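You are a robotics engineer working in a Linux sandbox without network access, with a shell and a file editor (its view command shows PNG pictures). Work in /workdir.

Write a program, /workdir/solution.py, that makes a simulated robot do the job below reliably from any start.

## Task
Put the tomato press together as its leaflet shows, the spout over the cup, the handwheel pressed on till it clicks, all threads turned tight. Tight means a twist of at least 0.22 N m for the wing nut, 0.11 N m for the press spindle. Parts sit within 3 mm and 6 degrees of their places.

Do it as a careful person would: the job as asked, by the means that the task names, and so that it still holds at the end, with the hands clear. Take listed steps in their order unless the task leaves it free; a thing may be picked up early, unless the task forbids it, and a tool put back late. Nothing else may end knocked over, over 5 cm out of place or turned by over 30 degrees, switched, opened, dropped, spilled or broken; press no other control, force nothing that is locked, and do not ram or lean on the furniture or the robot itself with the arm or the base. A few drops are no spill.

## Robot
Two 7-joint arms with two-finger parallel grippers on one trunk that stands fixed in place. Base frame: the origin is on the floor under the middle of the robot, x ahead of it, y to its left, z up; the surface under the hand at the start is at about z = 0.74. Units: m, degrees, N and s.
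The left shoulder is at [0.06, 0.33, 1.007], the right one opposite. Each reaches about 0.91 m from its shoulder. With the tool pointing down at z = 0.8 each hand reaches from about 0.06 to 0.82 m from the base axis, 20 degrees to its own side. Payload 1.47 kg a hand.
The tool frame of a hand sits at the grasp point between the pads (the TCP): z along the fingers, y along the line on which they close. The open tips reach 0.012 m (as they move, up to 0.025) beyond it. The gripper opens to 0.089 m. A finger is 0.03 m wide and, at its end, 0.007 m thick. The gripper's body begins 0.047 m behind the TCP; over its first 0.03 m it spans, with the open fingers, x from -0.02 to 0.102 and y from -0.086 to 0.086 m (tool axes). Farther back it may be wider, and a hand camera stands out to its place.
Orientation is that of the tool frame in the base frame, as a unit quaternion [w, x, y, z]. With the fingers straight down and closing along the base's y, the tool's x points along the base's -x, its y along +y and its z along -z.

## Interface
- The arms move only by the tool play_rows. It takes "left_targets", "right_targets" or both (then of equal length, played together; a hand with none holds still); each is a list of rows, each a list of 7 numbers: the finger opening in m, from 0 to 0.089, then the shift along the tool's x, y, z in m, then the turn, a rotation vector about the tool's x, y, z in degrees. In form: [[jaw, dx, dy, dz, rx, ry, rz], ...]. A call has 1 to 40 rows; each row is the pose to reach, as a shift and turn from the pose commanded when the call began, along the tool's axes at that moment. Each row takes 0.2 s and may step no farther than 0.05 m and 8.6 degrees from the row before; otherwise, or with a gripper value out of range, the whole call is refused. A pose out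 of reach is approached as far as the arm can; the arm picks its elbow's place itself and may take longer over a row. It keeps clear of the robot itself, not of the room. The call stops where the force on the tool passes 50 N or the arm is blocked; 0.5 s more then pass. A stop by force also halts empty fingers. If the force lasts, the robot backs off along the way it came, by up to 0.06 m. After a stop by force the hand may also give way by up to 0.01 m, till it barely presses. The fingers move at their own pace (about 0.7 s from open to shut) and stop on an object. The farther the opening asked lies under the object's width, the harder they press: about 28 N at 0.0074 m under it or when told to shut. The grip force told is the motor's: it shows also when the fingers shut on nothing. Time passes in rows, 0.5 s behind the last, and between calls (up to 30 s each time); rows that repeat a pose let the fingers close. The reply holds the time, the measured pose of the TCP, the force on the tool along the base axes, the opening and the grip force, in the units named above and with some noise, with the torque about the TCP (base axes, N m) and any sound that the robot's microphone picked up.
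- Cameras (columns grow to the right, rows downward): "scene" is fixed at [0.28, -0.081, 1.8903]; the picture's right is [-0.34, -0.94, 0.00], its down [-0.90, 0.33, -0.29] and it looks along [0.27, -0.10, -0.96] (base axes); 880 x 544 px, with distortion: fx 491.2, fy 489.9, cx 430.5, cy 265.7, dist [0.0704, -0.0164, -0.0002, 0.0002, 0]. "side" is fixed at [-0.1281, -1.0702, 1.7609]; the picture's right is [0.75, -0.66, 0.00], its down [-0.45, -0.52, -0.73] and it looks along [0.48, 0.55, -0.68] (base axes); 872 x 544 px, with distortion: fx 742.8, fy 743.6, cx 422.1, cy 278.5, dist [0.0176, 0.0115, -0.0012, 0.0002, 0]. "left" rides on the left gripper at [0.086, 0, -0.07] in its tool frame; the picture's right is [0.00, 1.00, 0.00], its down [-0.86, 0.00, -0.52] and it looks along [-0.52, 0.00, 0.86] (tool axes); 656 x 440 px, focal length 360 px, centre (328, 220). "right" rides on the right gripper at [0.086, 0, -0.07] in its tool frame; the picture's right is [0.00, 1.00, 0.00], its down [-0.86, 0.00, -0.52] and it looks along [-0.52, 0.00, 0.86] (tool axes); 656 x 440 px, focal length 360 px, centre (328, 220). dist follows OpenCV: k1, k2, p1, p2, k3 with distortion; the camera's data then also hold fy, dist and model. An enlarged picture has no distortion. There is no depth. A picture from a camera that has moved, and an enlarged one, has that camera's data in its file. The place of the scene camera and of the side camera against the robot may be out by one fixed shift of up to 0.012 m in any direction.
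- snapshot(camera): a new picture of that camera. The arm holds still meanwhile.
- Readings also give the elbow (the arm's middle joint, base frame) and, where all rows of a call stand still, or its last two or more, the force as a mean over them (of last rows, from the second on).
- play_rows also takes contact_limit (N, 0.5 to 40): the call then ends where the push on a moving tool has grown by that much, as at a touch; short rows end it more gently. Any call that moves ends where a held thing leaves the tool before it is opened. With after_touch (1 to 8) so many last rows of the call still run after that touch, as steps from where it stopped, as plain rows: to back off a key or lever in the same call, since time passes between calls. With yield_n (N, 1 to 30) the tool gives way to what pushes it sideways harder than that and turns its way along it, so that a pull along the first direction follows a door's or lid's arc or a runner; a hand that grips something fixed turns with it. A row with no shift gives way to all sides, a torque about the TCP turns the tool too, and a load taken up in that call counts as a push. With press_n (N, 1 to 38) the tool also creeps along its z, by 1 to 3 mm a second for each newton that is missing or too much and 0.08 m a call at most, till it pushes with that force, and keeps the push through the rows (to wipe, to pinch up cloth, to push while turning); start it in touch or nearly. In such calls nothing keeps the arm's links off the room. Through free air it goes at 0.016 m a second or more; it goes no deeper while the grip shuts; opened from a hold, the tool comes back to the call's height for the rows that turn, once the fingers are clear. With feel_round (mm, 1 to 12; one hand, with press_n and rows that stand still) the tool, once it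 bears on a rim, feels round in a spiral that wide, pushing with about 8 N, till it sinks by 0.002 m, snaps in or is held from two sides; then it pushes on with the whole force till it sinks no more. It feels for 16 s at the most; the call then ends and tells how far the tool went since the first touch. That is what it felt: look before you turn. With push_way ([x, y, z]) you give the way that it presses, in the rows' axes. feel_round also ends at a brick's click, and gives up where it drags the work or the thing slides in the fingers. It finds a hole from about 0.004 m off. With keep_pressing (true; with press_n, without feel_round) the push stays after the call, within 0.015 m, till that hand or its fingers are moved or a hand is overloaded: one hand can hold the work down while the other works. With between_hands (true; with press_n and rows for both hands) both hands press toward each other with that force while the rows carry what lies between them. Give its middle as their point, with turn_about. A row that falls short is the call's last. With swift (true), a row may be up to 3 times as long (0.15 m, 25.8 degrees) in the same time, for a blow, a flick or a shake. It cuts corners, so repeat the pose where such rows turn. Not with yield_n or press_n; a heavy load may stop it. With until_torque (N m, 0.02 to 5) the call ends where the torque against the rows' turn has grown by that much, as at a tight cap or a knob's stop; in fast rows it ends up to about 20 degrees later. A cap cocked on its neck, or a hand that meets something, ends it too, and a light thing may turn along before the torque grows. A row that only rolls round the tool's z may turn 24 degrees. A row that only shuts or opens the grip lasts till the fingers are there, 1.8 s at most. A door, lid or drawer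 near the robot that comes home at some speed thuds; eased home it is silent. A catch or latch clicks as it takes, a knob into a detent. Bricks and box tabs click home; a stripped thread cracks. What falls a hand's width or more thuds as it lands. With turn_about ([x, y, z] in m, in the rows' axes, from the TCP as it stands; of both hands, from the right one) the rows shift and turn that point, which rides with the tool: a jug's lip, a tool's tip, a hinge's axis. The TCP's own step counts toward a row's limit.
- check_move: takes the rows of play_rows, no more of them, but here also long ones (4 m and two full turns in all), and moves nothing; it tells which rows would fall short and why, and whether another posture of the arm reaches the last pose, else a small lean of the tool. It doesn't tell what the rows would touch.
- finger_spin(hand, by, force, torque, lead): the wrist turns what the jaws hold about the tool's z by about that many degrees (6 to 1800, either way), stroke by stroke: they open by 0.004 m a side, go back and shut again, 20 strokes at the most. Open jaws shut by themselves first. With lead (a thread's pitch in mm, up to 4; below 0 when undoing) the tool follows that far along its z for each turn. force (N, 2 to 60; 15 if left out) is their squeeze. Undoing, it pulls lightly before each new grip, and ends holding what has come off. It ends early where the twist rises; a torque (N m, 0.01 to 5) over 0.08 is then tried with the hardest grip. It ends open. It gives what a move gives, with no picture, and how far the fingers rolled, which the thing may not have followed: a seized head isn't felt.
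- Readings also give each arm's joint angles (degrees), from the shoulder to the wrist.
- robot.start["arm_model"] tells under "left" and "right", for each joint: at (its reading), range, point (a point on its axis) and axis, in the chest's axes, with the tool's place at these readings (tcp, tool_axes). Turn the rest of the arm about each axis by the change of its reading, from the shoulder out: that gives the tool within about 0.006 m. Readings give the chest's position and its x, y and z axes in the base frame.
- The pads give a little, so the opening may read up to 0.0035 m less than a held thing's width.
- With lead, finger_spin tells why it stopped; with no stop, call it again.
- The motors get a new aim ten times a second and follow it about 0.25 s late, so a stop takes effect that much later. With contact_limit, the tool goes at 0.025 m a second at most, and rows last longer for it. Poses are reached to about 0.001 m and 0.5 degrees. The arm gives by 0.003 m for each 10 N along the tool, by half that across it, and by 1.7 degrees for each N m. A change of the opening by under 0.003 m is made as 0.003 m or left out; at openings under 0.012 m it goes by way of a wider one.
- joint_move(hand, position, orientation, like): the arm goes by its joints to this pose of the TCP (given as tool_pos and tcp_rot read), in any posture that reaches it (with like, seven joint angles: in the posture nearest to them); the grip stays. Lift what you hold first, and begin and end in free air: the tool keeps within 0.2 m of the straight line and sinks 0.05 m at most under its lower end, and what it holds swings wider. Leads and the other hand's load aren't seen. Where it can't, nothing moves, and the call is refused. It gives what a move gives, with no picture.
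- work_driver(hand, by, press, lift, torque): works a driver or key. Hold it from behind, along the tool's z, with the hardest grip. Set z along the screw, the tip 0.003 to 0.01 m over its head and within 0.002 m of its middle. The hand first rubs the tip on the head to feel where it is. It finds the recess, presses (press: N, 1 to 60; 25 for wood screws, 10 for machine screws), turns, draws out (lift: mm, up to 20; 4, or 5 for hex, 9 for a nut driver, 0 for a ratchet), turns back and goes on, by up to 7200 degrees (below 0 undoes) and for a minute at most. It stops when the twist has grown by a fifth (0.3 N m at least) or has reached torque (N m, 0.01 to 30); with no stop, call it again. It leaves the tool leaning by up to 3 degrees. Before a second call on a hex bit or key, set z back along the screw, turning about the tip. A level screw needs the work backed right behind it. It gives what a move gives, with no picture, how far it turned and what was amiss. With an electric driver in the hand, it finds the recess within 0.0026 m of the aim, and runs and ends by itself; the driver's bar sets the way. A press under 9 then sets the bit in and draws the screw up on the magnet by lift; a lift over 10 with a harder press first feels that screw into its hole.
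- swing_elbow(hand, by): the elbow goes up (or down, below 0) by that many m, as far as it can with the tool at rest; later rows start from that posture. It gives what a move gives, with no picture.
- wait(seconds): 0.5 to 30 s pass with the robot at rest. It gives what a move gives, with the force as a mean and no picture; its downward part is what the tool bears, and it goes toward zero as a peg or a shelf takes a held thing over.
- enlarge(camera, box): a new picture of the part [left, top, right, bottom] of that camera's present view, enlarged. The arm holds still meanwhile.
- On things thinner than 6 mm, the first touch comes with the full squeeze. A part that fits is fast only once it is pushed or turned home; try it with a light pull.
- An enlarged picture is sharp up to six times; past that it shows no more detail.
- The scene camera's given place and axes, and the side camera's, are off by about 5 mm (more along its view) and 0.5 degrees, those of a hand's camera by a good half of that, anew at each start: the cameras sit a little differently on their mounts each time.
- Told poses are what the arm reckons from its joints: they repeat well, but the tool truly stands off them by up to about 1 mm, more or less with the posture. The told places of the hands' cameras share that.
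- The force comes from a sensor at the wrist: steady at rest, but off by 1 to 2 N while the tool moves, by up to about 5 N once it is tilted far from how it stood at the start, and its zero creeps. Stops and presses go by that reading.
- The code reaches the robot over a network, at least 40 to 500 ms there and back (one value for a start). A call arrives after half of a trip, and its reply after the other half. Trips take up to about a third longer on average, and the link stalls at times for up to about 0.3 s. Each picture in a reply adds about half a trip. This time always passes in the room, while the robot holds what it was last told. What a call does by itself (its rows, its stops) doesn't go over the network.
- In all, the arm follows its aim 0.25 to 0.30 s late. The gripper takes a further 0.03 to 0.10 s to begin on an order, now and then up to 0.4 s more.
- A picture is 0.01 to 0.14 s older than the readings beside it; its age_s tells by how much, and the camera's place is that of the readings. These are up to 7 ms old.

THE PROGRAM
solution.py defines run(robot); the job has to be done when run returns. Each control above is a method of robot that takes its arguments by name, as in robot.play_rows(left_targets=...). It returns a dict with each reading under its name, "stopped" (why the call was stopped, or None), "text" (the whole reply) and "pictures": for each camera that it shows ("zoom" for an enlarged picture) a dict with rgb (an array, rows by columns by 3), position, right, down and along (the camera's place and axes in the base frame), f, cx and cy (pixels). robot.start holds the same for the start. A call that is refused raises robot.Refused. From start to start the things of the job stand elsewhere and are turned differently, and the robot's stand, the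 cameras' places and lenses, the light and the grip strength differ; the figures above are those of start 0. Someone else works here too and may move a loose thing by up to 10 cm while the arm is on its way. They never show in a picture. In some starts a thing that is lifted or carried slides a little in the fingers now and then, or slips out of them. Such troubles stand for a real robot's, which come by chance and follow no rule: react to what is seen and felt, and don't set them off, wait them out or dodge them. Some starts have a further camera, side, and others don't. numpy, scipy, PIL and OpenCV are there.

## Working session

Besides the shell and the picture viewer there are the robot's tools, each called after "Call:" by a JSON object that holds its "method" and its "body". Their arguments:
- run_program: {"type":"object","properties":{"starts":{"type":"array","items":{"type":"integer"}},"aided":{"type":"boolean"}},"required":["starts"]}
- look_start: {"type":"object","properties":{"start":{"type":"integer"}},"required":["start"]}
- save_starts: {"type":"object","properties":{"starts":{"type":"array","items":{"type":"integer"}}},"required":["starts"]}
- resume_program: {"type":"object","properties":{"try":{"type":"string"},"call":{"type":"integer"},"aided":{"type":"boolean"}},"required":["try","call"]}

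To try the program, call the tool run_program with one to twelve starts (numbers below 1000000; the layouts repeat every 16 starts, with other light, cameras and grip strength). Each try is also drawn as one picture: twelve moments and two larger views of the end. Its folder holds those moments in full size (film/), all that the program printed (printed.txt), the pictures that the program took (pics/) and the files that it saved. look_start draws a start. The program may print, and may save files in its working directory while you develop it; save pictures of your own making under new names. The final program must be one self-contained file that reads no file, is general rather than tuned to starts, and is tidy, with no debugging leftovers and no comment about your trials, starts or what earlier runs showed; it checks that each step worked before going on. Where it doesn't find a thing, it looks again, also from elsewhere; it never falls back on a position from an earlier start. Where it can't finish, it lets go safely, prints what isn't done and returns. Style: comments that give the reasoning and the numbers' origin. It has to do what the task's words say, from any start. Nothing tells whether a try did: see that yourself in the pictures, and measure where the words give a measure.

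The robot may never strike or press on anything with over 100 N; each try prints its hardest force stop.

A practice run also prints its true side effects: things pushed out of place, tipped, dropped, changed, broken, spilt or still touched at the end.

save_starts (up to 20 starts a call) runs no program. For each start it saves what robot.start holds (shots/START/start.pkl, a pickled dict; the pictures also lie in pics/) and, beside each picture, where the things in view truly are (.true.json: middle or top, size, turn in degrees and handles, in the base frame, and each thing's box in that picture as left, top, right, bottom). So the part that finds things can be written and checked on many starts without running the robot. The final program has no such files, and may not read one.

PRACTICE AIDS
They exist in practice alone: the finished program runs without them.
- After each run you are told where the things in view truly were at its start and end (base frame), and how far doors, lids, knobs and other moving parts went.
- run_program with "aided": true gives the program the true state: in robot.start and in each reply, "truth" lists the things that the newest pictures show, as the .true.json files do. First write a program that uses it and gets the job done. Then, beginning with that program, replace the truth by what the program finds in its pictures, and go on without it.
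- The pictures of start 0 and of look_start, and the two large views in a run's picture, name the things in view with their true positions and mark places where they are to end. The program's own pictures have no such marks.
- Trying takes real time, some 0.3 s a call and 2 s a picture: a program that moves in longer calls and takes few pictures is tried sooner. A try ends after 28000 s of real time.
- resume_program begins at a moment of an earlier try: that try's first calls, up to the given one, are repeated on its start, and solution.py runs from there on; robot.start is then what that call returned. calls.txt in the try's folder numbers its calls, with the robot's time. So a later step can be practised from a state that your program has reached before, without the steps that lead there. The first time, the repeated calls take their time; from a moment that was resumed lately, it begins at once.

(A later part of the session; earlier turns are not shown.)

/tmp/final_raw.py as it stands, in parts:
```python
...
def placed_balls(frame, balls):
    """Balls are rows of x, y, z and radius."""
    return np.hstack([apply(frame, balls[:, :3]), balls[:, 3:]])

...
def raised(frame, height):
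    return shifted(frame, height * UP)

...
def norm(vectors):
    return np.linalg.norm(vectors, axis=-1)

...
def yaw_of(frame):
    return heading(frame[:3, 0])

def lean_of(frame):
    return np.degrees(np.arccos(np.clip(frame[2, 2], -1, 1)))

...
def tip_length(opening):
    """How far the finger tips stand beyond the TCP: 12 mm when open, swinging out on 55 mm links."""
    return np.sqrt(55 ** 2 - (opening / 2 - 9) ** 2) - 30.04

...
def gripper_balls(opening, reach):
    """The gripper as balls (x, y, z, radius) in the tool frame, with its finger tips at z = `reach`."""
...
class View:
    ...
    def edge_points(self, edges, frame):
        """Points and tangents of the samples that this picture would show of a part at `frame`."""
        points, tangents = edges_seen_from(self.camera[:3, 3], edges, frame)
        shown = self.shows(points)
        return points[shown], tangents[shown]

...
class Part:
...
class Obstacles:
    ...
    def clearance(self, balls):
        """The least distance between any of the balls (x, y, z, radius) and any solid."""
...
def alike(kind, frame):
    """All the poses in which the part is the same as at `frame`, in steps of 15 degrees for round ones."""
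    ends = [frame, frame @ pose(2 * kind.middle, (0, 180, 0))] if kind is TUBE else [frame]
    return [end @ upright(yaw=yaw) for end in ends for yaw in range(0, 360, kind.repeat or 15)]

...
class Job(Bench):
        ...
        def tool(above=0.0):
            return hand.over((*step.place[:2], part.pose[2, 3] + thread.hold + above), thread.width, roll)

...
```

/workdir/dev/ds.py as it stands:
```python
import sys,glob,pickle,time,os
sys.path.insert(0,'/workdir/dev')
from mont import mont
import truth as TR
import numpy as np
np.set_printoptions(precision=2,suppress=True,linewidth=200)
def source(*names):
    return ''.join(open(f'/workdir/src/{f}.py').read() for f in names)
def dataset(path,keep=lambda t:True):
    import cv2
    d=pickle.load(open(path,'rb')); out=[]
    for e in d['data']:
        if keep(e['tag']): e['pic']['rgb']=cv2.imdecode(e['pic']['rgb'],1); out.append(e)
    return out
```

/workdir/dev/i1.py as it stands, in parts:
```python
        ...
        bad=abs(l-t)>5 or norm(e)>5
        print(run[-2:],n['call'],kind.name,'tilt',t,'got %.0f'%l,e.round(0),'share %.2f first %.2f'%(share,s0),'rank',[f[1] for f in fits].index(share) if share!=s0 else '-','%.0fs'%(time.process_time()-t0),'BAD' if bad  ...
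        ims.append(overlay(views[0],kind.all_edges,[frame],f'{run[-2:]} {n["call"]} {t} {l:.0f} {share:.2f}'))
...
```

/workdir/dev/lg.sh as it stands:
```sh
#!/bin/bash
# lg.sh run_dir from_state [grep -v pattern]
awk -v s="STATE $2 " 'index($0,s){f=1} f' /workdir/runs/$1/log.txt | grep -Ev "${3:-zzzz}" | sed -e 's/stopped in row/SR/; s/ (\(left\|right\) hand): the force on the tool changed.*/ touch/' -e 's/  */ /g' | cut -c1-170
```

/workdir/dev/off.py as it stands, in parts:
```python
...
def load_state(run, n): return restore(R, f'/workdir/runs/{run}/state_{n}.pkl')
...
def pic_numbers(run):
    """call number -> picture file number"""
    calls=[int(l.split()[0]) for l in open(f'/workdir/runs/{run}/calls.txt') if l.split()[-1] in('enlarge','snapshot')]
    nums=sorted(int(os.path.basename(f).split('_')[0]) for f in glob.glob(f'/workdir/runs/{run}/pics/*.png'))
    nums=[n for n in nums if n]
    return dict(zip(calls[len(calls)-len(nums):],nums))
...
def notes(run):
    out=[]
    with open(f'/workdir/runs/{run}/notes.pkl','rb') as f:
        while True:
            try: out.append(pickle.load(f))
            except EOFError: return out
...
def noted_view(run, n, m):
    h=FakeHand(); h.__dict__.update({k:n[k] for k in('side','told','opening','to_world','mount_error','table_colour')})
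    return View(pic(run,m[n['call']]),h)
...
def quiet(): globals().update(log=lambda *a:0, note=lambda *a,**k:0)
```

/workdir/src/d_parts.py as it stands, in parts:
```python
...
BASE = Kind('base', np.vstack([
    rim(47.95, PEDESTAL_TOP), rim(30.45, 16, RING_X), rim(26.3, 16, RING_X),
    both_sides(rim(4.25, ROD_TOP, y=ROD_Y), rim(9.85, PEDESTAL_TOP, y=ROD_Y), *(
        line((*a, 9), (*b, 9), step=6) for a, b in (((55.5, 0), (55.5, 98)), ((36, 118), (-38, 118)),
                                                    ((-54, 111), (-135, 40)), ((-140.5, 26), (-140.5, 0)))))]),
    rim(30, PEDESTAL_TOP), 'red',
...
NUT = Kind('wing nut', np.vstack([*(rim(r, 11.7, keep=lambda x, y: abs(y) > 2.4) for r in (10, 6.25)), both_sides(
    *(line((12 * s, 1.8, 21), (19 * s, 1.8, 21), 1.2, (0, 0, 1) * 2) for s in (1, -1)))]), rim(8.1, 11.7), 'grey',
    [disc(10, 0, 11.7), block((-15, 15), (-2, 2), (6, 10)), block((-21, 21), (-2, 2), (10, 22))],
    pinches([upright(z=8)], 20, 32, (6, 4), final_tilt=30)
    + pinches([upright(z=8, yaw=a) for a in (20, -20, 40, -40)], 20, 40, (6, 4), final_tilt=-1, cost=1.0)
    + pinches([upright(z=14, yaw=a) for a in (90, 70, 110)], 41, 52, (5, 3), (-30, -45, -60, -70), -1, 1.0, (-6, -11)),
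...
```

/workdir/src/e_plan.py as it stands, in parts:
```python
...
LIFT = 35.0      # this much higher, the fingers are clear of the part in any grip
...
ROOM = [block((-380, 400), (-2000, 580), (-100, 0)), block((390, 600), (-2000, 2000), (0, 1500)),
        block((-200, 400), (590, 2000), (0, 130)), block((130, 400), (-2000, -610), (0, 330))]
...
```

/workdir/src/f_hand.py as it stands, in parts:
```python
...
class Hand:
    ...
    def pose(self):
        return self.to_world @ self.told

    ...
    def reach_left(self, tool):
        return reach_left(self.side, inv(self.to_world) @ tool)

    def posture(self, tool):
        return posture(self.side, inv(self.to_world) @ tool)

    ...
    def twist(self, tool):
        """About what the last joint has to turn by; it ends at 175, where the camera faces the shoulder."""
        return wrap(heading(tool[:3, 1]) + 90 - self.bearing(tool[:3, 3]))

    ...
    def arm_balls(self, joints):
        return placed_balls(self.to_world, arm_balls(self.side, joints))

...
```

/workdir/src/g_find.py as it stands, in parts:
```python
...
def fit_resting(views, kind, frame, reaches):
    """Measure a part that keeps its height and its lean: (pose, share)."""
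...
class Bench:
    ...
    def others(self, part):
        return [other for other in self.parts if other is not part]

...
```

```bash
cd /workdir; dev/lg.sh 030_start81 7 'score|start |rub |down ' | head -75; grep -E 'calibrated|with pads|base\?' runs/030_start81/log.txt; cat runs/030_start81/printed.txt | tail -5
```

```text
[378] STATE 7 call 378 t 596/730 cpu 60 real 845 MB 312
[379] travel right [ -45. -340. 152.] lack 0 miss [-0.5 0.1 0.4] slack 203 elbow 535/535 armroom 242 q [-13 16 8 115 30 41 -28]
[382] travel right [ -78. -314. 132.] lack 0 miss [ 0.4 -0.1 -0.8] slack 335 elbow 547/548 armroom 210 q [-18 11 29 144 33 -15 -30]
[385] travel right [ -49. -283. 152.] lack 0 miss [0.4 0.8 0.1] slack 203 elbow 529/535 armroom 179 q [ 51 20 -42 116 -14 38 17]
[387] seen tube share 0.74 moved by [-0. -1. 0.] lean 0.0 foot [ -6.2 -310.1 21.5]
[387] plan tube right cost 1.8 tilt 30/30 at [ -5. 0. 103.] goal [ 0. 94. 84.] lean 0
[389] travel right [ -12. -310. 160.] lack 0 miss [-0.4 -0.6 -0.4] slack 235 elbow 536/539 armroom 229 q [ 30 16 -26 124 19 13 -12]
[391] low look share 0.92 shift [0.3 0.3 0. ]
[399] gripped 17.9 (want 18) miss [ 0.2 -0. -0.8] force [-0.3 -0.6 1.4]
[402] held slide -0.1 width 17.9 F [-0.3 -0.5 0. ]
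[404] travel right [ -5. 91. 343.] lack 0 miss [-0.3 1.1 0.3] slack 37 elbow 476/479 armroom 294 q [ 47 36 -18 61 9 55 2]
[406] held slide -0.1 width 17.9 F [-0.1 -0.4 -0.7]
[415] travel right [-39. 66. 231.] lack 0 miss [-0.5 0.3 -0.3] slack 75 elbow 485/486 armroom 218 q [ 46 33 -15 78 11 50 -6]
[417] mounted tube share 0.67 off [-0.2 -0.1 0. ] yaw 0.0
[417] STATE 8 call 417 t 596/799 cpu 63 real 924 MB 312
[418] travel right [ 12. -343. 152.] lack 0 miss [ 1.3 0.2 -0.8] slack 149 elbow 505/509 armroom 210 q [ 12 27 -21 99 42 50 -33]
[421] travel right [ -21. -316. 132.] lack 0 miss [-0. -0.2 0.4] slack 278 elbow 529/532 armroom 199 q [ 3 18 10 127 62 -10 -57]
[424] travel right [ 9. -286. 152.] lack 0 miss [-0.4 -0.2 -0.6] slack 149 elbow 470/509 armroom 157 q [ 60 41 -59 102 19 43 -5]
[426] seen tube share 0.81 moved by [ 0.1 -1. 0. ] lean 0.0 foot [ 50.9 -312.7 21.5]
[426] plan tube right cost 0.4 tilt 10/10 at [ -2. 0. 105.] goal [ 0. -94. 84.] lean 0
[428] unwind [ 59. 32. -66. 78. 10. 71. -6.]
[430] travel right [ 49. -313. 161.] lack 0 miss [-0.4 -0.1 -0.2] slack 94 elbow 486/486 armroom 235 q [ 4 32 -1 86 -1 51 6]
[432] low look share 0.86 shift [-0.2 0.5 0. ]
[440] gripped 17.9 (want 18) miss [-0. 0. -0.3] force [ 0. -0.8 0.8]
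[443] held slide -0.1 width 17.9 F [-0.2 -0.9 -0.7]
[444] travel right [ -2. -95. 344.] lack 0 miss [-0.8 0.1 0. ] slack 28 elbow 489/488 armroom 329 q [17 32 8 57 -4 81 -6]
[446] held slide -0.0 width 17.9 F [ 0.1 -0.8 -0.4]
[455] travel right [ -44. -112. 216.] lack 0 miss [-0. 0.4 0.6] slack 168 elbow 538/537 armroom 221 q [ 15 14 8 108 -3 38 2]
[457] mounted tube share 0.72 off [ 0.5 -0.8 0. ] yaw 0.0
[457] STATE 9 call 457 t 596/880 cpu 67 real 1017 MB 312
[459] travel right [-416. -578. 360.] lack 0 miss [0.1 0.3 0.8] slack 243 elbow 531/537 armroom 562 q [-22 -37 -18 126 -11 90 13]
[461] travel left [ 17. -49. 279.] lack 0 miss [-0.4 -0.5 0.1] slack 10 elbow 414/420 armroom 251 q [ 26 52 31 41 -47 84 18]
[464] travel left [ -8. 35. 262.] lack 0 miss [-0.7 -0.9 0.1] slack 182 elbow 528/538 armroom 226 q [-20 21 48 109 -40 20 29]
[467] travel left [ 93. 63. 204.] lack 0 miss [ 0.3 -0. -0.5] slack 10 elbow 370/388 armroom 168 q [ -4 63 48 42 -22 72 0]
[469] seen crossbeam share 0.72 moved by [ 0.7 -0.5 0.8] lean 2.0 foot [104.5 -29.2 0.2]
[469] plan crossbeam left cost 4.7 tilt 20/20 at [ 2. -91. 32.] goal [ 84. 230. 1.] lean 2
[471] travel left [86. 81. 68.] lack 0 miss [-0.2 1. -0.1] slack 25 elbow 331/365 armroom 73 q [-10 71 53 53 -34 62 -64]
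[473] low look share 0.90 shift [-0.2 -0.1 0. ]
[477] TROUBLE the fingers met something on their way to the crossbeam
[477] STATE t477 call 477 t 926/887 cpu 72 real 1062 MB 312
Trouble: the fingers met something on their way to the crossbeam.
[484] travel right [-416. -578. 360.] lack 0 miss [ 0.4 0.6 -0.1] slack 243 elbow 531/537 armroom 562 q [-23 -37 -18 126 -11 90 13]
[485] unwind [-12. 49. 62. 44. -27. 91. -61.]
[487] travel left [ 17. -49. 279.] lack 0 miss [ 0.1 -0.2 0.2] slack 10 elbow 420/421 armroom 251 q [ 39 49 -5 43 -19 78 11]
[490] travel left [ -8. 35. 263.] lack 0 miss [0.1 0.3 0.2] slack 182 elbow 538/538 armroom 229 q [ 22 14 2 111 -2 15 1]
[493] travel left [ 93. 63. 204.] lack 0 miss [ 0.1 -0.9 0.5] slack 10 elbow 388/388 armroom 169 q [ 9 56 11 43 14 70 -12]
[495] seen crossbeam share 0.75 moved by [ 0.1 0.1 -0.4] lean 1.7 foot [105.1 -62. -0.2]
[495] plan crossbeam left cost 6.1 tilt 50/50 at [ -0. -102. 29.] goal [ 85. 160. 1.] lean 2
[497] travel left [87. 92. 65.] lack 0 miss [ 0.6 0.6 -0.5] slack 23 elbow 323/327 armroom 119 q [-10 70 33 53 22 61 -98]
[499] low look share 0.88 shift [-0.1 -0.3 0. ]
[505] gripped 31.9 (want 32) miss [ 0.1 0. -0. ] force [-2.8 0.7 2.2]
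[511] travel left [ 48. 99. 219.] lack 0 miss [-0.1 0.4 -0.6] slack 58 elbow 468/468 armroom 189 q [ 27 37 -4 71 -22 62 18]
[514] travel left [-18. 183. 187.] lack 0 miss [-0.2 -0.6 0.9] slack 254 elbow 543/543 armroom 217 q [ 14 12 -2 128 -4 0 4]
[517] travel left [ 77. 232. 204.] lack 0 miss [ 0.7 0.4 -0.3] slack 62 elbow 465/466 armroom 254 q [ -7 38 11 72 18 60 -17]
[519] seen crossbeam share 0.82 moved by [ 0.1 1. -0.8] lean 0.0 foot [ 85.6 161.4 0. ]
[519] plan crossbeam left cost 1.2 tilt 10/10 at [-0. -3. 28.] goal [ 0. 0. 188.] lean 0
[521] travel left [ 86. 165. 63.] lack 0 miss [-0.4 0. -0.3] slack 20 elbow 363/362 armroom 106 q [ 1 62 17 52 -5 65 -78]
[523] low look share 0.88 shift [0.1 0.2 0. ]
[531] gripped 31.9 (want 32) miss [-0. 0. -0.2] force [-2.5 0.3 1.8]
[534] held slide 1.4 width 31.9 F [-0.9 -0.5 -3.5]
[535] travel left [ 0. 3. 267.] lack 0 miss [1.3 0.6 1.1] slack 12 elbow 426/433 armroom 245 q [ 16 48 19 43 -5 86 -62]
[537] held slide 1.2 width 31.9 F [-1. -0.1 -3.5]
[543] held slide 1.6 width 31.9 F [-1.7 0.4 -2. ]
[578] travel left [-37. 19. 391.] lack 0 miss [-0.2 0.5 0.2] slack 60 elbow 528/527 armroom 370 q [20 19 10 73 -4 68 2]
[580] mounted crossbeam share 0.65 off [-2. 0.5 0. ] yaw 1.2
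[580] STATE 10 call 580 t 1156/935 cpu 79 real 1587 MB 312
[582] travel left [-422. 543. 360.] lack 0 miss [0.3 0.2 0.3] slack 243 elbow 531/537 armroom 482 q [-22 -37 -19 125 -12 90 13]
[583] travel right [-114. -338. 112.] lack 0 miss [-0.2 -0.3 0.2] slack 276 elbow 549/549 armroom 270 q [ 6 9 -11 131 43 36 -41]
[586] travel right [-148. -312. 92.] lack 0 miss [-0.4 0.3 0.1] slack 402 elbow 550/549 armroom 223 q [ 40 8 -32 135 164 2 -158]
[589] unwind [ 78. -19. -55. 108. 145. -48. -149.]
[591] travel right [-119. -281. 112.] lack 0 miss [-0. 0.2 0.3] slack 276 elbow 549/549 armroom 191 q [ 21 9 -8 131 -39 34 38]
[593] seen washer share 0.96 moved by [-0.3 -0.9 0. ] lean 0.0 foot [ -76. -306.7 30.8]
[593] plan washer right cost 3.6 tilt 20/20 at [ 3. 0. 24.] goal [ 0. 94. 210.] lean 0
[595] travel right [ -73. -307. 90.] lack 0 miss [-0. -0.2 -0.2] slack 267 elbow 537/537 armroom 225 q [ 4 15 0 131 -3 14 4]
[597] low look share 0.98 shift [0.1 0.5 0. ]
[7] base? 0.56 0.81 [669.28  14.84   0.  ] -0.16 red
[28] calibrated left 0.62 [ 0.67  0.6  -0.02] -0.02 [ 0.06  0.31 -3.03] [ 0.13 -0.14  0.15]
[28]    with pads 0.99 0.62 [0.6  0.66 0.09] -0.1 [-0.06  0.09 -3.42] [ 0.09 -0.12  0.22]
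[75] calibrated right 0.54 [0.96 0.11 0.1 ] -0.26 [ 0.48 -1.36  2.96] [ 0.11 -0.2  -0.18]
[75]    with pads 0.87 0.52 [0.87 0.07 0.16] -0.24 [-0.04 -1.6   2.55] [ 0.06 -0.12 -0.2 ]
```

```bash
cd /workdir; ls runs/030_start81/s04[4-9]*.jpg runs/030_start81/s05*.jpg; cat dev/mont.py
```

```text
runs/030_start81/s0443_tube_held.jpg
runs/030_start81/s0446_tube_held.jpg
runs/030_start81/s0457_tube_done.jpg
runs/030_start81/s0469_crossbeam_look.jpg
runs/030_start81/s0473_crossbeam_low.jpg
runs/030_start81/s0495_crossbeam_look.jpg
runs/030_start81/s0499_crossbeam_low.jpg
runs/030_start81/s0519_crossbeam_look.jpg
runs/030_start81/s0523_crossbeam_low.jpg
runs/030_start81/s0534_crossbeam_held.jpg
runs/030_start81/s0537_crossbeam_held.jpg
runs/030_start81/s0543_crossbeam_held.jpg
runs/030_start81/s0580_crossbeam_done.jpg
runs/030_start81/s0593_washer_look.jpg
runs/030_start81/s0597_washer_low.jpg
import sys
from PIL import Image, ImageDraw
import numpy as np
def mont(files,out,cols=2,gain=None,w=None):
    ims=[Image.open(f).convert('RGB') if isinstance(f,str) else Image.fromarray(f) for f in files]
    if w: ims=[i.resize((w,int(i.height*w/i.width)),Image.LANCZOS) for i in ims]
    W=max(i.width for i in ims);H=max(i.height for i in ims)
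    M=Image.new('RGB',(W*cols,H*((len(ims)+cols-1)//cols)))
    for k,i in enumerate(ims):
        if gain: i=Image.fromarray((255*(np.array(i)/255.)**gain).astype('uint8'))
        if isinstance(files[k],str): ImageDraw.Draw(i).text((2,2),files[k].split('/')[-1],fill=(0,255,255))
        M.paste(i,((k%cols)*W,(k//cols)*H))
    M.save(out)
if __name__=='__main__':
    a=sys.argv[1:]; cols=2; gain=None; w=None
    while a[0].startswith('-'):
        if a[0]=='-c': cols=int(a[1])
        if a[0]=='-g': gain=float(a[1])
        if a[0]=='-w': w=int(a[1])
        a=a[2:]
    mont(a,'/workdir/pics/m.png',cols,gain,w)
```

```bash
cd /workdir/runs/030_start81; python3 ../../dev/mont.py -c 3 -w 600 -g 0.7 s0469_crossbeam_look.jpg s0473_crossbeam_low.jpg s0495_crossbeam_look.jpg s0499_crossbeam_low.jpg s0519_crossbeam_look.jpg s0537_crossbeam_held.jpg; sed -n 471,512p calls.txt | tr '\n' ';'
```

```text
471 918.8 s play_rows;472 919.9 s play_rows;473 920.0 s enlarge;474 921.2 s play_rows;475 922.5 s play_rows;476 923.7 s play_rows;477 926.3 s play_rows;478 927.4 s play_rows;479 928.6 s play_rows;480 930.2 s play_rows;481 931.3 s play_rows;482 932.3 s play_rows;483 934.0 s play_rows;484 935.4 s play_rows;485 938.2 s play_rows;486 940.3 s joint_move;487 943.0 s play_rows;488 944.0 s play_rows;489 944.1 s enlarge;490 946.6 s play_rows;491 947.7 s play_rows;492 947.8 s enlarge;493 950.5 s play_rows;494 951.5 s play_rows;495 951.6 s enlarge;496 957.0 s play_rows;497 966.5 s play_rows;498 967.5 s play_rows;499 967.6 s enlarge;500 968.9 s play_rows;501 971.9 s play_rows;502 973.1 s play_rows;503 974.3 s play_rows;504 975.6 s play_rows;505 977.4 s play_rows;506 983.3 s play_rows;507 985.8 s play_rows;508 987.8 s play_rows;509 989.4 s play_rows;510 994.7 s play_rows;511 996.8 s play_rows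;512 997.8 s play_rows;
```

View /workdir/pics/m.png

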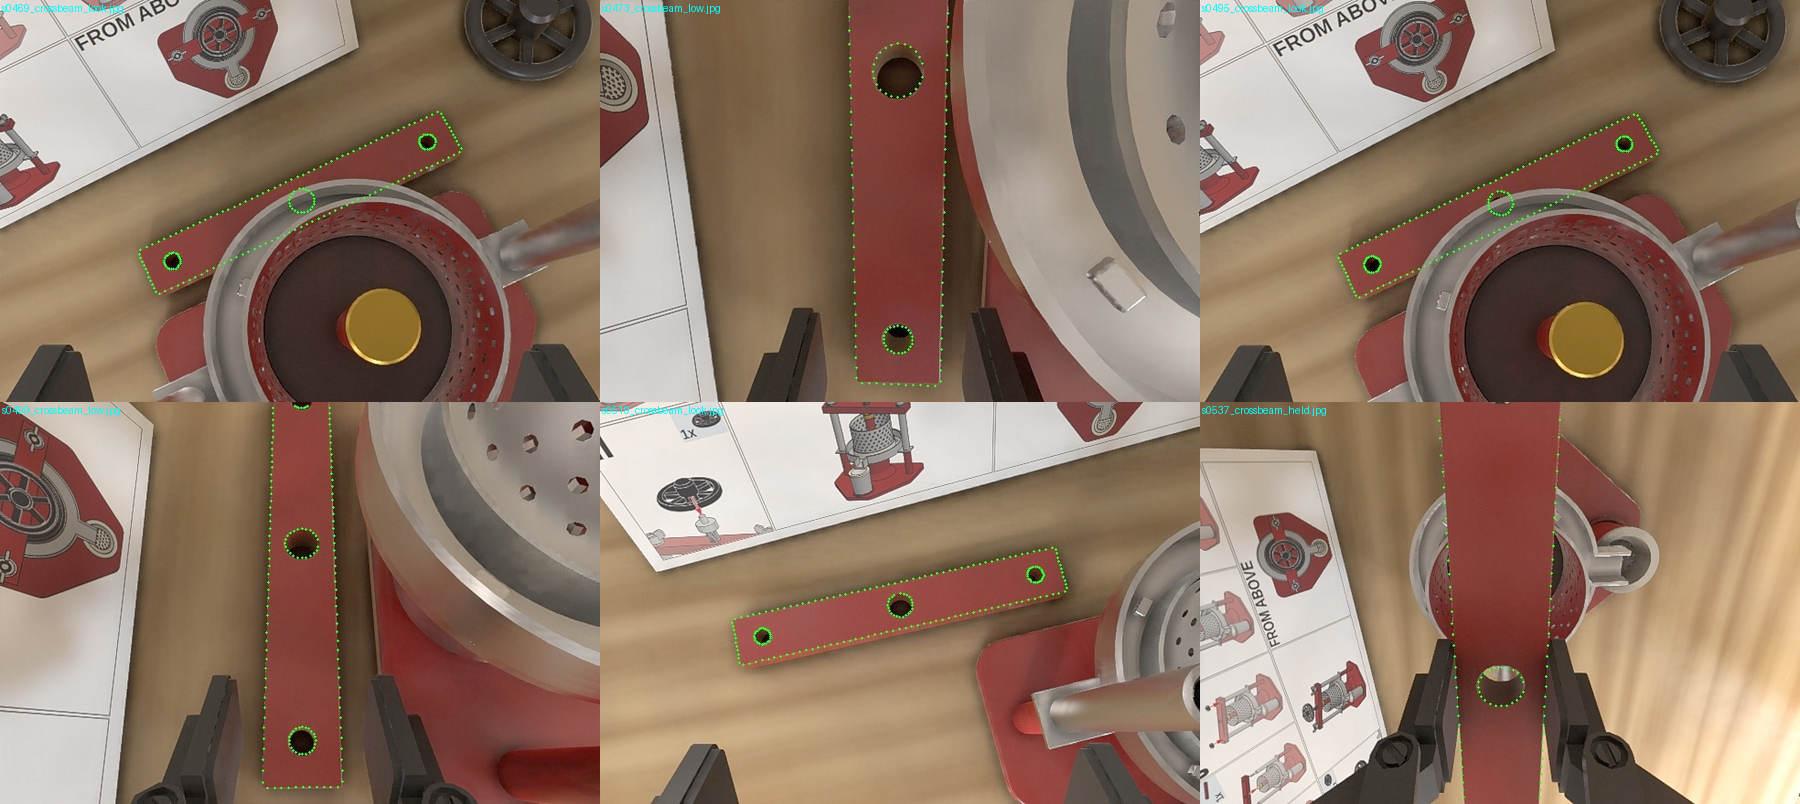

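```bash
cd /workdir/dev; cat > q.py <<'EOF'
from off import *
quiet()
run=sys.argv[1]; m=pic_numbers(run)
for n in notes(run):
    if n['tag']=='view' and int(sys.argv[2])<=n['call']<=int(sys.argv[3]):
        v=noted_view(run,n,m)
        k=len(v.edge_points(BASE.edges,np.eye(4))[0])
        if k>60:
            f,s=fit_resting([v],BASE,np.eye(4),(6,4,3,2,1.2,0.7,0.5))
            print(n['call'],n['side'],k,'share %.2f'%s,f[:3,3].round(1),'%.2f'%yaw_of(f))
EOF
python3 q.py 030_start81 10 600
```

```text
10 left 450 share 0.51 [-0.1  0.8  0. ] 0.37
13 left 462 share 0.53 [ 0.   1.5 -0. ] 0.43
18 left 448 share 0.50 [0.2 0.9 0. ] 0.24
21 left 462 share 0.52 [0.  0.2 0. ] 0.10
22 left 425 share 0.53 [0.  0.2 0. ] 0.10
25 left 462 share 0.50 [-0.6 -0.3  0. ] 0.18
28 left 446 share 0.59 [ 0.6 -0.7  0. ] 0.03
32 left 395 share 0.60 [-0.6 -0.8  0. ] -0.03
40 left 387 share 0.66 [-0.3  0.6  0. ] 0.01
46 left 168 share 0.69 [-1.1  0.7  0. ] -0.04
50 left 219 share 0.57 [-1.9 -0.   0. ] -0.11
57 right 454 share 0.38 [-0.3 -1.2  0. ] -0.38
60 right 443 share 0.36 [-1.   0.6  0. ] 0.15
63 right 462 share 0.49 [-0.8 -1.2  0. ] -0.25
66 right 462 share 0.38 [-0.5 -2.   0. ] -0.47
67 right 422 share 0.42 [-0.5 -2.4 -0. ] -0.48
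70 right 453 share 0.38 [-0.2 -2.3  0. ] -0.80
75 right 462 share 0.31 [ 1.6 -1.8  0. ] -0.69
78 right 391 share 0.51 [ 0.2 -0.4  0. ] 0.12
86 right 379 share 0.59 [0.6 0.8 0. ] 0.07
92 right 149 share 0.53 [2.4 0.1 0. ] 0.19
96 right 209 share 0.41 [ 1.9 -0.9  0. ] 0.12
131 right 194 share 0.44 [-0.3 -1.4  0. ] -0.32
140 right 194 share 0.15 [ 1.7 -1.9  0. ] -3.47
169 left 90 share 0.16 [-2.4 -2.   0. ] -1.75
178 left 194 share 0.29 [-1.2 -1.   0. ] -0.82
187 left 214 share 0.48 [-0.9  0.9  0. ] 0.23
205 left 290 share 0.01 [0.6 0.1 0. ] 0.53
213 left 260 share 0.04 [ 2.9 -0.4  0. ] -1.60
220 left 420 share 0.14 [-0.5  0.1  0. ] 0.12
248 left 338 share 0.12 [ 0.3 -0.1  0. ] -0.21
257 left 291 share 0.19 [-2.7 -0.3  0. ] -0.04
263 right 117 share 0.73 [0.9 0.4 0. ] 1.07
290 left 313 share 0.18 [-1.   0.2  0. ] 0.52
299 left 361 share 0.21 [-1.1 -0.2  0. ] 0.26
329 right 353 share 0.15 [ 0.2 -0.2  0. ] -0.14
339 right 200 share 0.29 [ 1.5 -0.4 -0. ] -2.25
369 right 101 share 0.17 [ 0.1 -1.2 -0. ] -1.53
406 right 157 share 0.23 [3.3 1.4 0. ] 1.00
417 right 71 share 0.46 [-0.5 -0.3  0. ] 0.21
446 right 144 share 0.23 [0.1 0.3 0. ] 0.29
457 right 69 share 0.32 [-1.4 -0.2  0. ] 0.57
463 left 174 share 0.34 [0.  0.1 0. ] -0.15
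466 left 159 share 0.38 [ 1.3 -0.6  0. ] 0.97
469 left 220 share 0.26 [ 1.2 -0.5  0. ] 0.05
489 left 174 share 0.33 [-1.7  2.3  0. ] 1.11
492 left 159 share 0.40 [-2.4  0.7  0. ] -0.94
495 left 217 share 0.27 [-1.   1.7  0. ] 1.59
513 left 82 share 0.41 [-2.1  1.4  0. ] 1.76
516 left 95 share 0.28 [-1.6  1.9  0. ] -0.20
519 left 217 share 0.26 [-1.6  1.5  0. ] 1.61
537 left 450 share 0.18 [-1.3 -0.   0. ] -0.17
543 left 419 share 0.15 [-1.6  0.1  0. ] 0.28
580 left 461 share 0.32 [-2.3  1.4  0. ] 1.37
```

```bash
cd /workdir; dev/lg.sh 030_start83 6 'start |rub |down ' | grep -v 'travel' | head -60; echo ......; dev/lg.sh 030_start87 13 'start |score' | tail -42; echo ......; dev/lg.sh 030_start95 12 'start |travel|score' | head -12; grep survey runs/030_start95/log.txt
```

```text
[397] STATE 6 call 397 t 631/763 cpu 66 real 909 MB 311
[404] unwind [ 93. -32. -63. 108. 124. -57. -133.]
[408] seen pad share 0.87 moved by [ 0.9 -0.8 2.1] lean 0.3 foot [ -60.5 -266.2 2.1]
[408] plan pad right cost 0.7 tilt 0/0 at [ 0. 0. 30.] goal [ 0. 0. 164.] lean 0
[412] low look share 0.97 shift [-0.8 -0.6 0. ]
[420] gripped 25.8 (want 26) miss [0.1 0. 0.3] force [ 0. -0.1 -0.4]
[423] held slide 1.9 width 25.8 F [ 0.2 -0.3 -0.6]
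[424] HEARD thud
[424] SR 8 (right hand): the held thing left the tool; the commanded pose of 22 at [ -61. -266. 274.]
[424] TROUBLE the part slipped out of the right hand
[424] STATE t424 call 424 t 631/818 cpu 69 real 959 MB 311
Trouble: the part slipped out of the right hand.
[439] unwind [ 116. 46. -132. 134. 58. 48. -40.]
[443] seen pad share 0.04 moved by [ 0. -0. -2.1] lean 0.0 foot [ -61. -265.7 0. ]
[458] unwind [-14. -28. 49. 122. 4. 51. 36.]
[502] handwheel score 0.75 at [ 191. -350. 17.] lean 0
[502] crossbeam score 0.92 at [122. 18. 16.] lean 0
[502] tube score 0.93 at [ 16. -321. 74.] lean 0
[502] tube score 0.87 at [ -41. -320. 74.] lean 0
[502] washer score 0.94 at [-112. -371. 33.] lean 0
[502] washer score 0.92 at [-111. -318. 33.] lean 0
[502] spindle score 0.56 at [ 118. -396. 13.] lean 80
[502] wing nut score 0.75 at [ -16. -480. 11.] lean 0
[502] wing nut score 0.73 at [ -5. -206. 11.] lean 0
[502] survey [('base', [0.0, 0.0], 0), ('leaflet', [169.0, 76.0], 0), ('rack', [-57.0, -347.0], -2), ('pan', [1.0, -0.0], 0), ('tray', [-1.0, -0.0], -30), ('basket', [-0.
[542] unwind [-48. 7. 58. 102. -14. 44. 16.]
[555] survey [('base', [0.0, 0.0], 0), ('leaflet', [169.0, 76.0], 0), ('rack', [-57.0, -347.0], -2), ('pan', [1.0, -0.0], 0), ('tray', [-1.0, -0.0], -30), ('basket', [-0.
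[601] unwind [-33. 46. 55. 54. -41. 64. 9.]
[608] survey [('base', [0.0, 0.0], 0), ('leaflet', [169.0, 76.0], 0), ('rack', [-57.0, -347.0], -2), ('pan', [1.0, -0.0], 0), ('tray', [-1.0, -0.0], -30), ('basket', [-0.
[608] TROUBLE the pad is nowhere to be seen
[608] STATE t608 call 608 t 1072/1098 cpu 172 real 1308 MB 311
Trouble: the pad is nowhere to be seen.
[623] unwind [-41. -54. 61. 120. 41. 62. 9.]
[667] handwheel score 0.75 at [ 191. -350. 17.] lean 0
[667] crossbeam score 0.92 at [122. 18. 16.] lean 0
[667] tube score 0.94 at [ 16. -321. 74.] lean 0
[667] tube score 0.89 at [ -41. -320. 74.] lean 0
[667] washer score 0.92 at [-111. -318. 33.] lean 0
[667] washer score 0.92 at [-112. -371. 33.] lean 0
[667] spindle score 0.56 at [ 116. -396. 13.] lean 80
[667] wing nut score 0.72 at [ -15. -480. 11.] lean 0
[667] wing nut score 0.70 at [ -5. -206. 11.] lean 0
[667] survey [('base', [0.0, 0.0], 0), ('leaflet', [169.0, 76.0], 0), ('rack', [-57.0, -347.0], -2), ('pan', [1.0, -0.0], 0), ('tray', [-1.0, -0.0], -30), ('basket', [-0.
[707] unwind [-99. -32. 88. 100. 43. 53. -20.]
[720] survey [('base', [0.0, 0.0], 0), ('leaflet', [169.0, 76.0], 0), ('rack', [-57.0, -347.0], -2), ('pan', [1.0, -0.0], 0), ('tray', [-1.0, -0.0], -30), ('basket', [-0.
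[766] unwind [-34. 46. 55. 55. -41. 63. 10.]
[773] survey [('base', [0.0, 0.0], 0), ('leaflet', [169.0, 76.0], 0), ('rack', [-57.0, -347.0], -2), ('pan', [1.0, -0.0], 0), ('tray', [-1.0, -0.0], -30), ('basket', [-0.
[773] TROUBLE the pad is nowhere to be seen
[773] STATE t773 call 773 t 1340/1365 cpu 261 real 1621 MB 311
Trouble: the pad is nowhere to be seen.
[788] unwind [-41. -54. 61. 120. 41. 62. 9.]
[832] handwheel score 0.77 at [ 191. -350. 17.] lean 0
[832] crossbeam score 0.93 at [122. 18. 16.] lean 0
[832] tube score 0.92 at [ 16. -321. 74.] lean 0
[832] tube score 0.89 at [ -41. -320. 74.] lean 0
[832] washer score 0.92 at [-112. -371. 33.] lean 0
[832] washer score 0.92 at [-111. -318. 33.] lean 0
[832] spindle score 0.57 at [ 118. -396. 13.] lean 80
[832] wing nut score 0.73 at [ -16. -480. 11.] lean 0
[832] wing nut score 0.71 at [ -5. -206. 11.] lean 0
......
[744] TROUBLE the part slipped out of the right hand
[744] STATE t744 call 744 t 1367/1422 cpu 84 real 1843 MB 308
Trouble: the part slipped out of the right hand.
[751] travel left [-420. 544. 360.] lack 0 miss [ 0.6 -0.5 -0.2] slack 243 elbow 537/537 armroom 481 q [-42 -35 -5 126 -3 88 4]
[752] travel right [ -24. -168. 224.] lack 0 miss [-0.2 0.3 -0.1] slack 137 elbow 525/527 armroom 245 q [-10 20 24 99 17 51 -15]
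[755] travel right [ -63. -151. 69.] lack 0 miss [-0.2 -0.5 0.7] slack 281 elbow 506/507 armroom 156 q [ 30 27 -15 134 -21 -21 21]
[758] travel right [ -43. -114. 164.] lack 0 miss [-0.7 0.7 -0.2] slack 153 elbow 517/517 armroom 172 q [ 27 23 2 102 -31 46 26]
[760] seen wing nut share 0.28 moved by [0.7 0.2 0. ] lean 0.0 foot [ 5.2 -127. 0. ]
[761] travel right [ -32. -140. 261.] lack 0 miss [ 1.3 0.2 -0.2] slack 149 elbow 541/542 armroom 260 q [ 14 13 6 102 -2 45 1]
[767] travel right [-150. -205. 88.] lack 0 miss [-1.2 -0.4 0.2] slack 291 elbow 547/547 armroom 223 q [ 7 10 5 134 44 31 -43]
[770] travel right [-189. -189. 68.] lack 0 miss [ 0.3 -0. 0.3] slack 410 elbow 549/541 armroom 212 q [ 46 9 -23 138 170 6 -165]
[773] unwind [ 64. -13. -34. 108. 162. -44. -164.]
[775] travel right [-169. -152. 88.] lack 0 miss [ 0.9 -0.2 -0. ] slack 291 elbow 547/547 armroom 219 q [ 24 10 5 134 -46 32 44]
[777] seen wing nut share 0.69 moved by [-0.5 -1.3 -1. ] lean 89.4 foot [-117.8 -162.8 -1.1]
[777] plan wing nut right cost 10.5 tilt 45/25 at [ 0. 21. 19.] goal [-234. 0. 3.] lean 20
[779] travel right [-130. -168. 65.] lack 0 miss [ 0.4 0.1 -0.4] slack 354 elbow 525/517 armroom 192 q [ -21 21 37 130 -162 11 143]
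[781] low look share 0.88 shift [ 0.2 -0.1 0. ]
[789] gripped 42.0 (want 41) miss [ 0.5 -0. -0.2] force [ 0.1 -0.4 0.7]
[792] held slide -0.1 width 42.0 F [ 0.3 -0.1 0.2]
[793] unwind [ -30. -2. 46. 94. -171. -43. 165.]
[793] TROUBLE it found no way there; nothing moved
[793] STATE t793 call 793 t 1431/1502 cpu 92 real 1926 MB 308
Trouble: it found no way there; nothing moved.
[798] unwind [ -30. -2. 46. 94. -171. -43. 165.]
[798] TROUBLE it found no way there; nothing moved
[798] STATE t798 call 798 t 1506/1508 cpu 92 real 1934 MB 308
Trouble: it found no way there; nothing moved.
[803] unwind [ -30. -2. 46. 94. -171. -43. 165.]
[803] TROUBLE it found no way there; nothing moved
[803] STATE t803 call 803 t 1512/1514 cpu 92 real 1941 MB 308
Trouble: it found no way there; nothing moved.
[808] unwind [ -30. -2. 46. 94. -172. -43. 165.]
[808] TROUBLE it found no way there; nothing moved
[808] STATE t808 call 808 t 1518/1520 cpu 92 real 1948 MB 308
Trouble: it found no way there; nothing moved.
Giving up: 5 tries have failed. Not done: wing nut, spindle, handwheel.
[809] unwind [ -30. -2. 46. 94. -172. -43. 165.]
[811] travel left [-420. 544. 360.] lack 0 miss [-0.2 -0.6 -0.3] slack 243 elbow 538/537 armroom 480 q [-41 -34 -6 126 -4 89 4]
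[812] HEARD thud
[813] unwind [ -30. -2. 46. 94. -172. -43. 165.]
[815] travel right [-420. -575. 359.] lack 0 miss [ 0.6 -0.3 0.5] slack 243 elbow 537/537 armroom 562 q [-37 -35 -9 126 -5 89 6]
[815] END real 1959.07 cpu 92.48
......
[600] STATE 12 call 600 t 520/1138 cpu 75 real 1321 MB 311
[609] seen wing nut share 0.78 moved by [-0.6 0.2 0. ] lean 0.0 foot [ 245.7 -175.7 0. ]
[609] TROUBLE neither hand finds a way to take the wing nut
[609] STATE t609 call 609 t 520/1151 cpu 77 real 1335 MB 311
Trouble: neither hand finds a way to take the wing nut.
[625] seen wing nut share 0.71 moved by [-0. 0.3 -0. ] lean 0.0 foot [ 245.7 -175.5 0. ]
[625] TROUBLE neither hand finds a way to take the wing nut
[625] STATE t625 call 625 t 1162/1174 cpu 79 real 1357 MB 311
Trouble: neither hand finds a way to take the wing nut.
[641] seen wing nut share 0.78 moved by [-0.1 -0.2 0. ] lean 0.0 foot [ 245.6 -175.7 0. ]
[641] TROUBLE neither hand finds a way to take the wing nut
[641] STATE t641 call 641 t 1185/1196 cpu 81 real 1379 MB 311
[99] survey [('base', [0.0, 0.0], 0), ('leaflet', [176.0, 72.0], -1), ('rack', [-64.0, -367.0], -5), ('pan', [36.0, 256.0], -6), ('tray', [-54.0, 455.0], 0), ('basket', [-257.0, -78.0], 0), ('handwheel', [231.0, -282.0], 0), ('plate', [-39.0, -224.0], 0), ('crossbeam', [117.0, -33.0], 171), ('cup', [-191.0, 145.0], 0), ('sieve', [-221.0, 258.0], 0), ('tube', [11.0, -346.0], 0), ('tube', [-46.0, -341.0], 0), ('washer', [-116.0, -335.0], 0), ('washer', [-120.0, -389.0], 0), ('pad', [72.0, -375.0], 0), ('spindle', [28.0, -491.0], 141), ('wing nut', [61.0, -268.0], 169), ('wing nut', [246.0, -176.0], 7)]
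```

```bash
cd /workdir; python3 dev/mont.py -c 2 -w 900 shots/83/pics/000_scene.png 2>/dev/null || python3 dev/mont.py -c 2 -w 900 shots/3/pics/000_scene.png shots/15/pics/000_scene.png $(ls runs/030_start83/film/11*) $(ls runs/030_start95/s0609*); cd dev; cat > q.py <<'EOF'
from off import *
quiet()
job,st=load_state('030_start95','t609')
for p in job.parts: print(p.kind.name,p.pose[:3,3].round(),p.mounted)
part=[p for p in job.parts if p.kind is NUT and p.pose[0,3]>200][0]; obs=Obstacles(job.others(part)); h=job.hands[1]; print(h.shoulder, norm((part.middle-h.shoulder)[:2]))
for g in NUT.grips:
  for f in alike(NUT,part.pose):
    t=f@g.tool; s=min(h.reach_left(t),h.reach_left(raised(t,LIFT)))
    if s>-8 and abs(h.twist(t))<150:
        b=placed_balls(t,gripper_balls(g.gap,tip_length(g.width))); q=h.posture(t)
        print('tilt %.0f'%(180-lean_of(t)),'slack %.0f'%s,'twist %.0f'%h.twist(t),g.tool[:3,3].round(),'table %.1f self %.1f others %.1f'%(Obstacles([],ROOM).clearance(b),Obstacles([Part(NUT,f)]).clearance(b),obs.clearance(b)),'arm',None if q is None else round(obs.clearance(h.arm_balls(q))))
EOF
python3 q.py
```

```text
base [0. 0. 0.] True
leaflet [176.  72.   0.] True
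rack [ -64. -367.    0.] True
pan [-0. -1. 80.] True
tray [-1. -0. 84.] True
basket [-0.  0. 88.] True
handwheel [ 231. -282.    0.] False
plate [-0.  1. 88.] True
crossbeam [ -0.  -0. 188.] True
cup [-106.    0.   12.] True
sieve [-106.   -1.   56.] True
tube [  0. -94.  84.] True
tube [-1. 94. 84.] True
washer [ -0.  94. 204.] True
washer [  0. -94. 204.] True
pad [  0.   1. 164.] True
spindle [  55. -513.    7.] False
wing nut [  61. -268.    0.] False
wing nut [ 246. -176.    0.] False
[-610.63 -244.21  266.68] 859.1088160176118
tilt 40 slack 10 twist 2 [-12.   0.  23.] table -5.8 self 6.0 others -14.9 arm 43
tilt 40 slack 6 twist 2 [-8.  0. 26.] table -2.0 self 6.1 others -15.5 arm 41
tilt 40 slack 3 twist 2 [-4.  0. 30.] table 1.2 self 6.0 others -16.0 arm 41
tilt 40 slack 12 twist 2 [-13.   0.  24.] table -4.3 self 6.1 others -14.7 arm 42
tilt 40 slack 8 twist 2 [-9.  0. 28.] table -0.4 self 6.0 others -15.3 arm 41
tilt 40 slack 4 twist 2 [-5.  0. 31.] table 2.8 self 6.0 others -15.8 arm 40
tilt 50 slack 25 twist 2 [-15.   0.  20.] table -6.9 self 6.0 others -14.0 arm 46
tilt 50 slack 22 twist 2 [-11.   0.  25.] table -2.3 self 6.1 others -14.5 arm 46
tilt 50 slack 20 twist 2 [-7.  0. 29.] table 1.5 self 6.1 others -14.9 arm 45
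tilt 50 slack 27 twist 2 [-16.   0.  21.] table -5.7 self 6.1 others -13.8 arm 46
tilt 50 slack 24 twist 2 [-12.   0.  26.] table -1.1 self 6.1 others -14.3 arm 46
tilt 50 slack 22 twist 2 [-9.  0. 30.] table 2.8 self 6.0 others -14.7 arm 45
tilt 40 slack 0 twist 22 [-11.  -4.  23.] table -5.8 self 10.0 others -4.4 arm 73
tilt 40 slack -3 twist 22 [-7. -3. 26.] table -2.0 self 10.1 others -6.6 arm None
tilt 40 slack -6 twist 22 [-4. -1. 30.] table 1.2 self 10.0 others -8.3 arm None
tilt 40 slack 2 twist 23 [-13.  -5.  24.] table -4.3 self 10.1 others -3.6 arm 73
tilt 40 slack -2 twist 22 [-8. -3. 28.] table -0.4 self 10.0 others -6.0 arm None
tilt 40 slack -5 twist 22 [-5. -2. 31.] table 2.8 self 10.0 others -7.7 arm None
tilt 50 slack 16 twist 23 [-14.  -5.  20.] table -6.9 self 10.0 others -1.0 arm 53
tilt 50 slack 13 twist 22 [-10.  -4.  25.] table -2.3 self 10.1 others -2.8 arm 54
tilt 50 slack 11 twist 22 [-7. -3. 29.] table 1.5 self 10.0 others -4.4 arm 58
tilt 50 slack 18 twist 23 [-15.  -5.  21.] table -5.7 self 10.1 others 0.3 arm 53
tilt 50 slack 15 twist 22 [-11.  -4.  26.] table -1.1 self 10.1 others -1.6 arm 55
tilt 50 slack 13 twist 22 [-8. -3. 30.] table 2.8 self 10.0 others -3.1 arm 58
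tilt 40 slack 4 twist -18 [-11.   4.  23.] table -5.8 self 10.0 others -29.9 arm 7
tilt 40 slack 0 twist -18 [-7.  3. 26.] table -2.0 self 10.1 others -29.6 arm 10
tilt 40 slack -3 twist -18 [-4.  1. 30.] table 1.2 self 10.0 others -31.2 arm None
tilt 40 slack 5 twist -18 [-13.   5.  24.] table -4.3 self 10.1 others -29.4 arm 6
tilt 40 slack 2 twist -18 [-8.  3. 28.] table -0.4 self 10.0 others -29.2 arm 9
tilt 40 slack -2 twist -18 [-5.  2. 31.] table 2.8 self 10.0 others -29.4 arm None
tilt 50 slack 19 twist -18 [-14.   5.  20.] table -6.9 self 10.0 others -29.9 arm -9
tilt 50 slack 17 twist -18 [-10.   4.  25.] table -2.3 self 10.1 others -30.3 arm -6
tilt 50 slack 15 twist -18 [-7.  3. 29.] table 1.5 self 10.0 others -29.6 arm -3
tilt 50 slack 21 twist -18 [-15.   5.  21.] table -5.7 self 10.1 others -29.6 arm -10
tilt 50 slack 18 twist -18 [-11.   4.  26.] table -1.1 self 10.1 others -29.2 arm -7
tilt 50 slack 16 twist -18 [-8.  3. 30.] table 2.8 self 10.0 others -29.7 arm -4
tilt 50 slack -6 twist -38 [-11.   9.  20.] table -6.9 self 5.1 others -44.2 arm None
tilt 50 slack -8 twist -38 [-8.  7. 25.] table -2.3 self 5.0 others -43.8 arm None
tilt 50 slack -5 twist -38 [-12.  10.  21.] table -5.7 self 5.0 others -42.4 arm None
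tilt 50 slack -7 twist -38 [-9.  8. 26.] table -1.1 self 5.0 others -42.9 arm None
```

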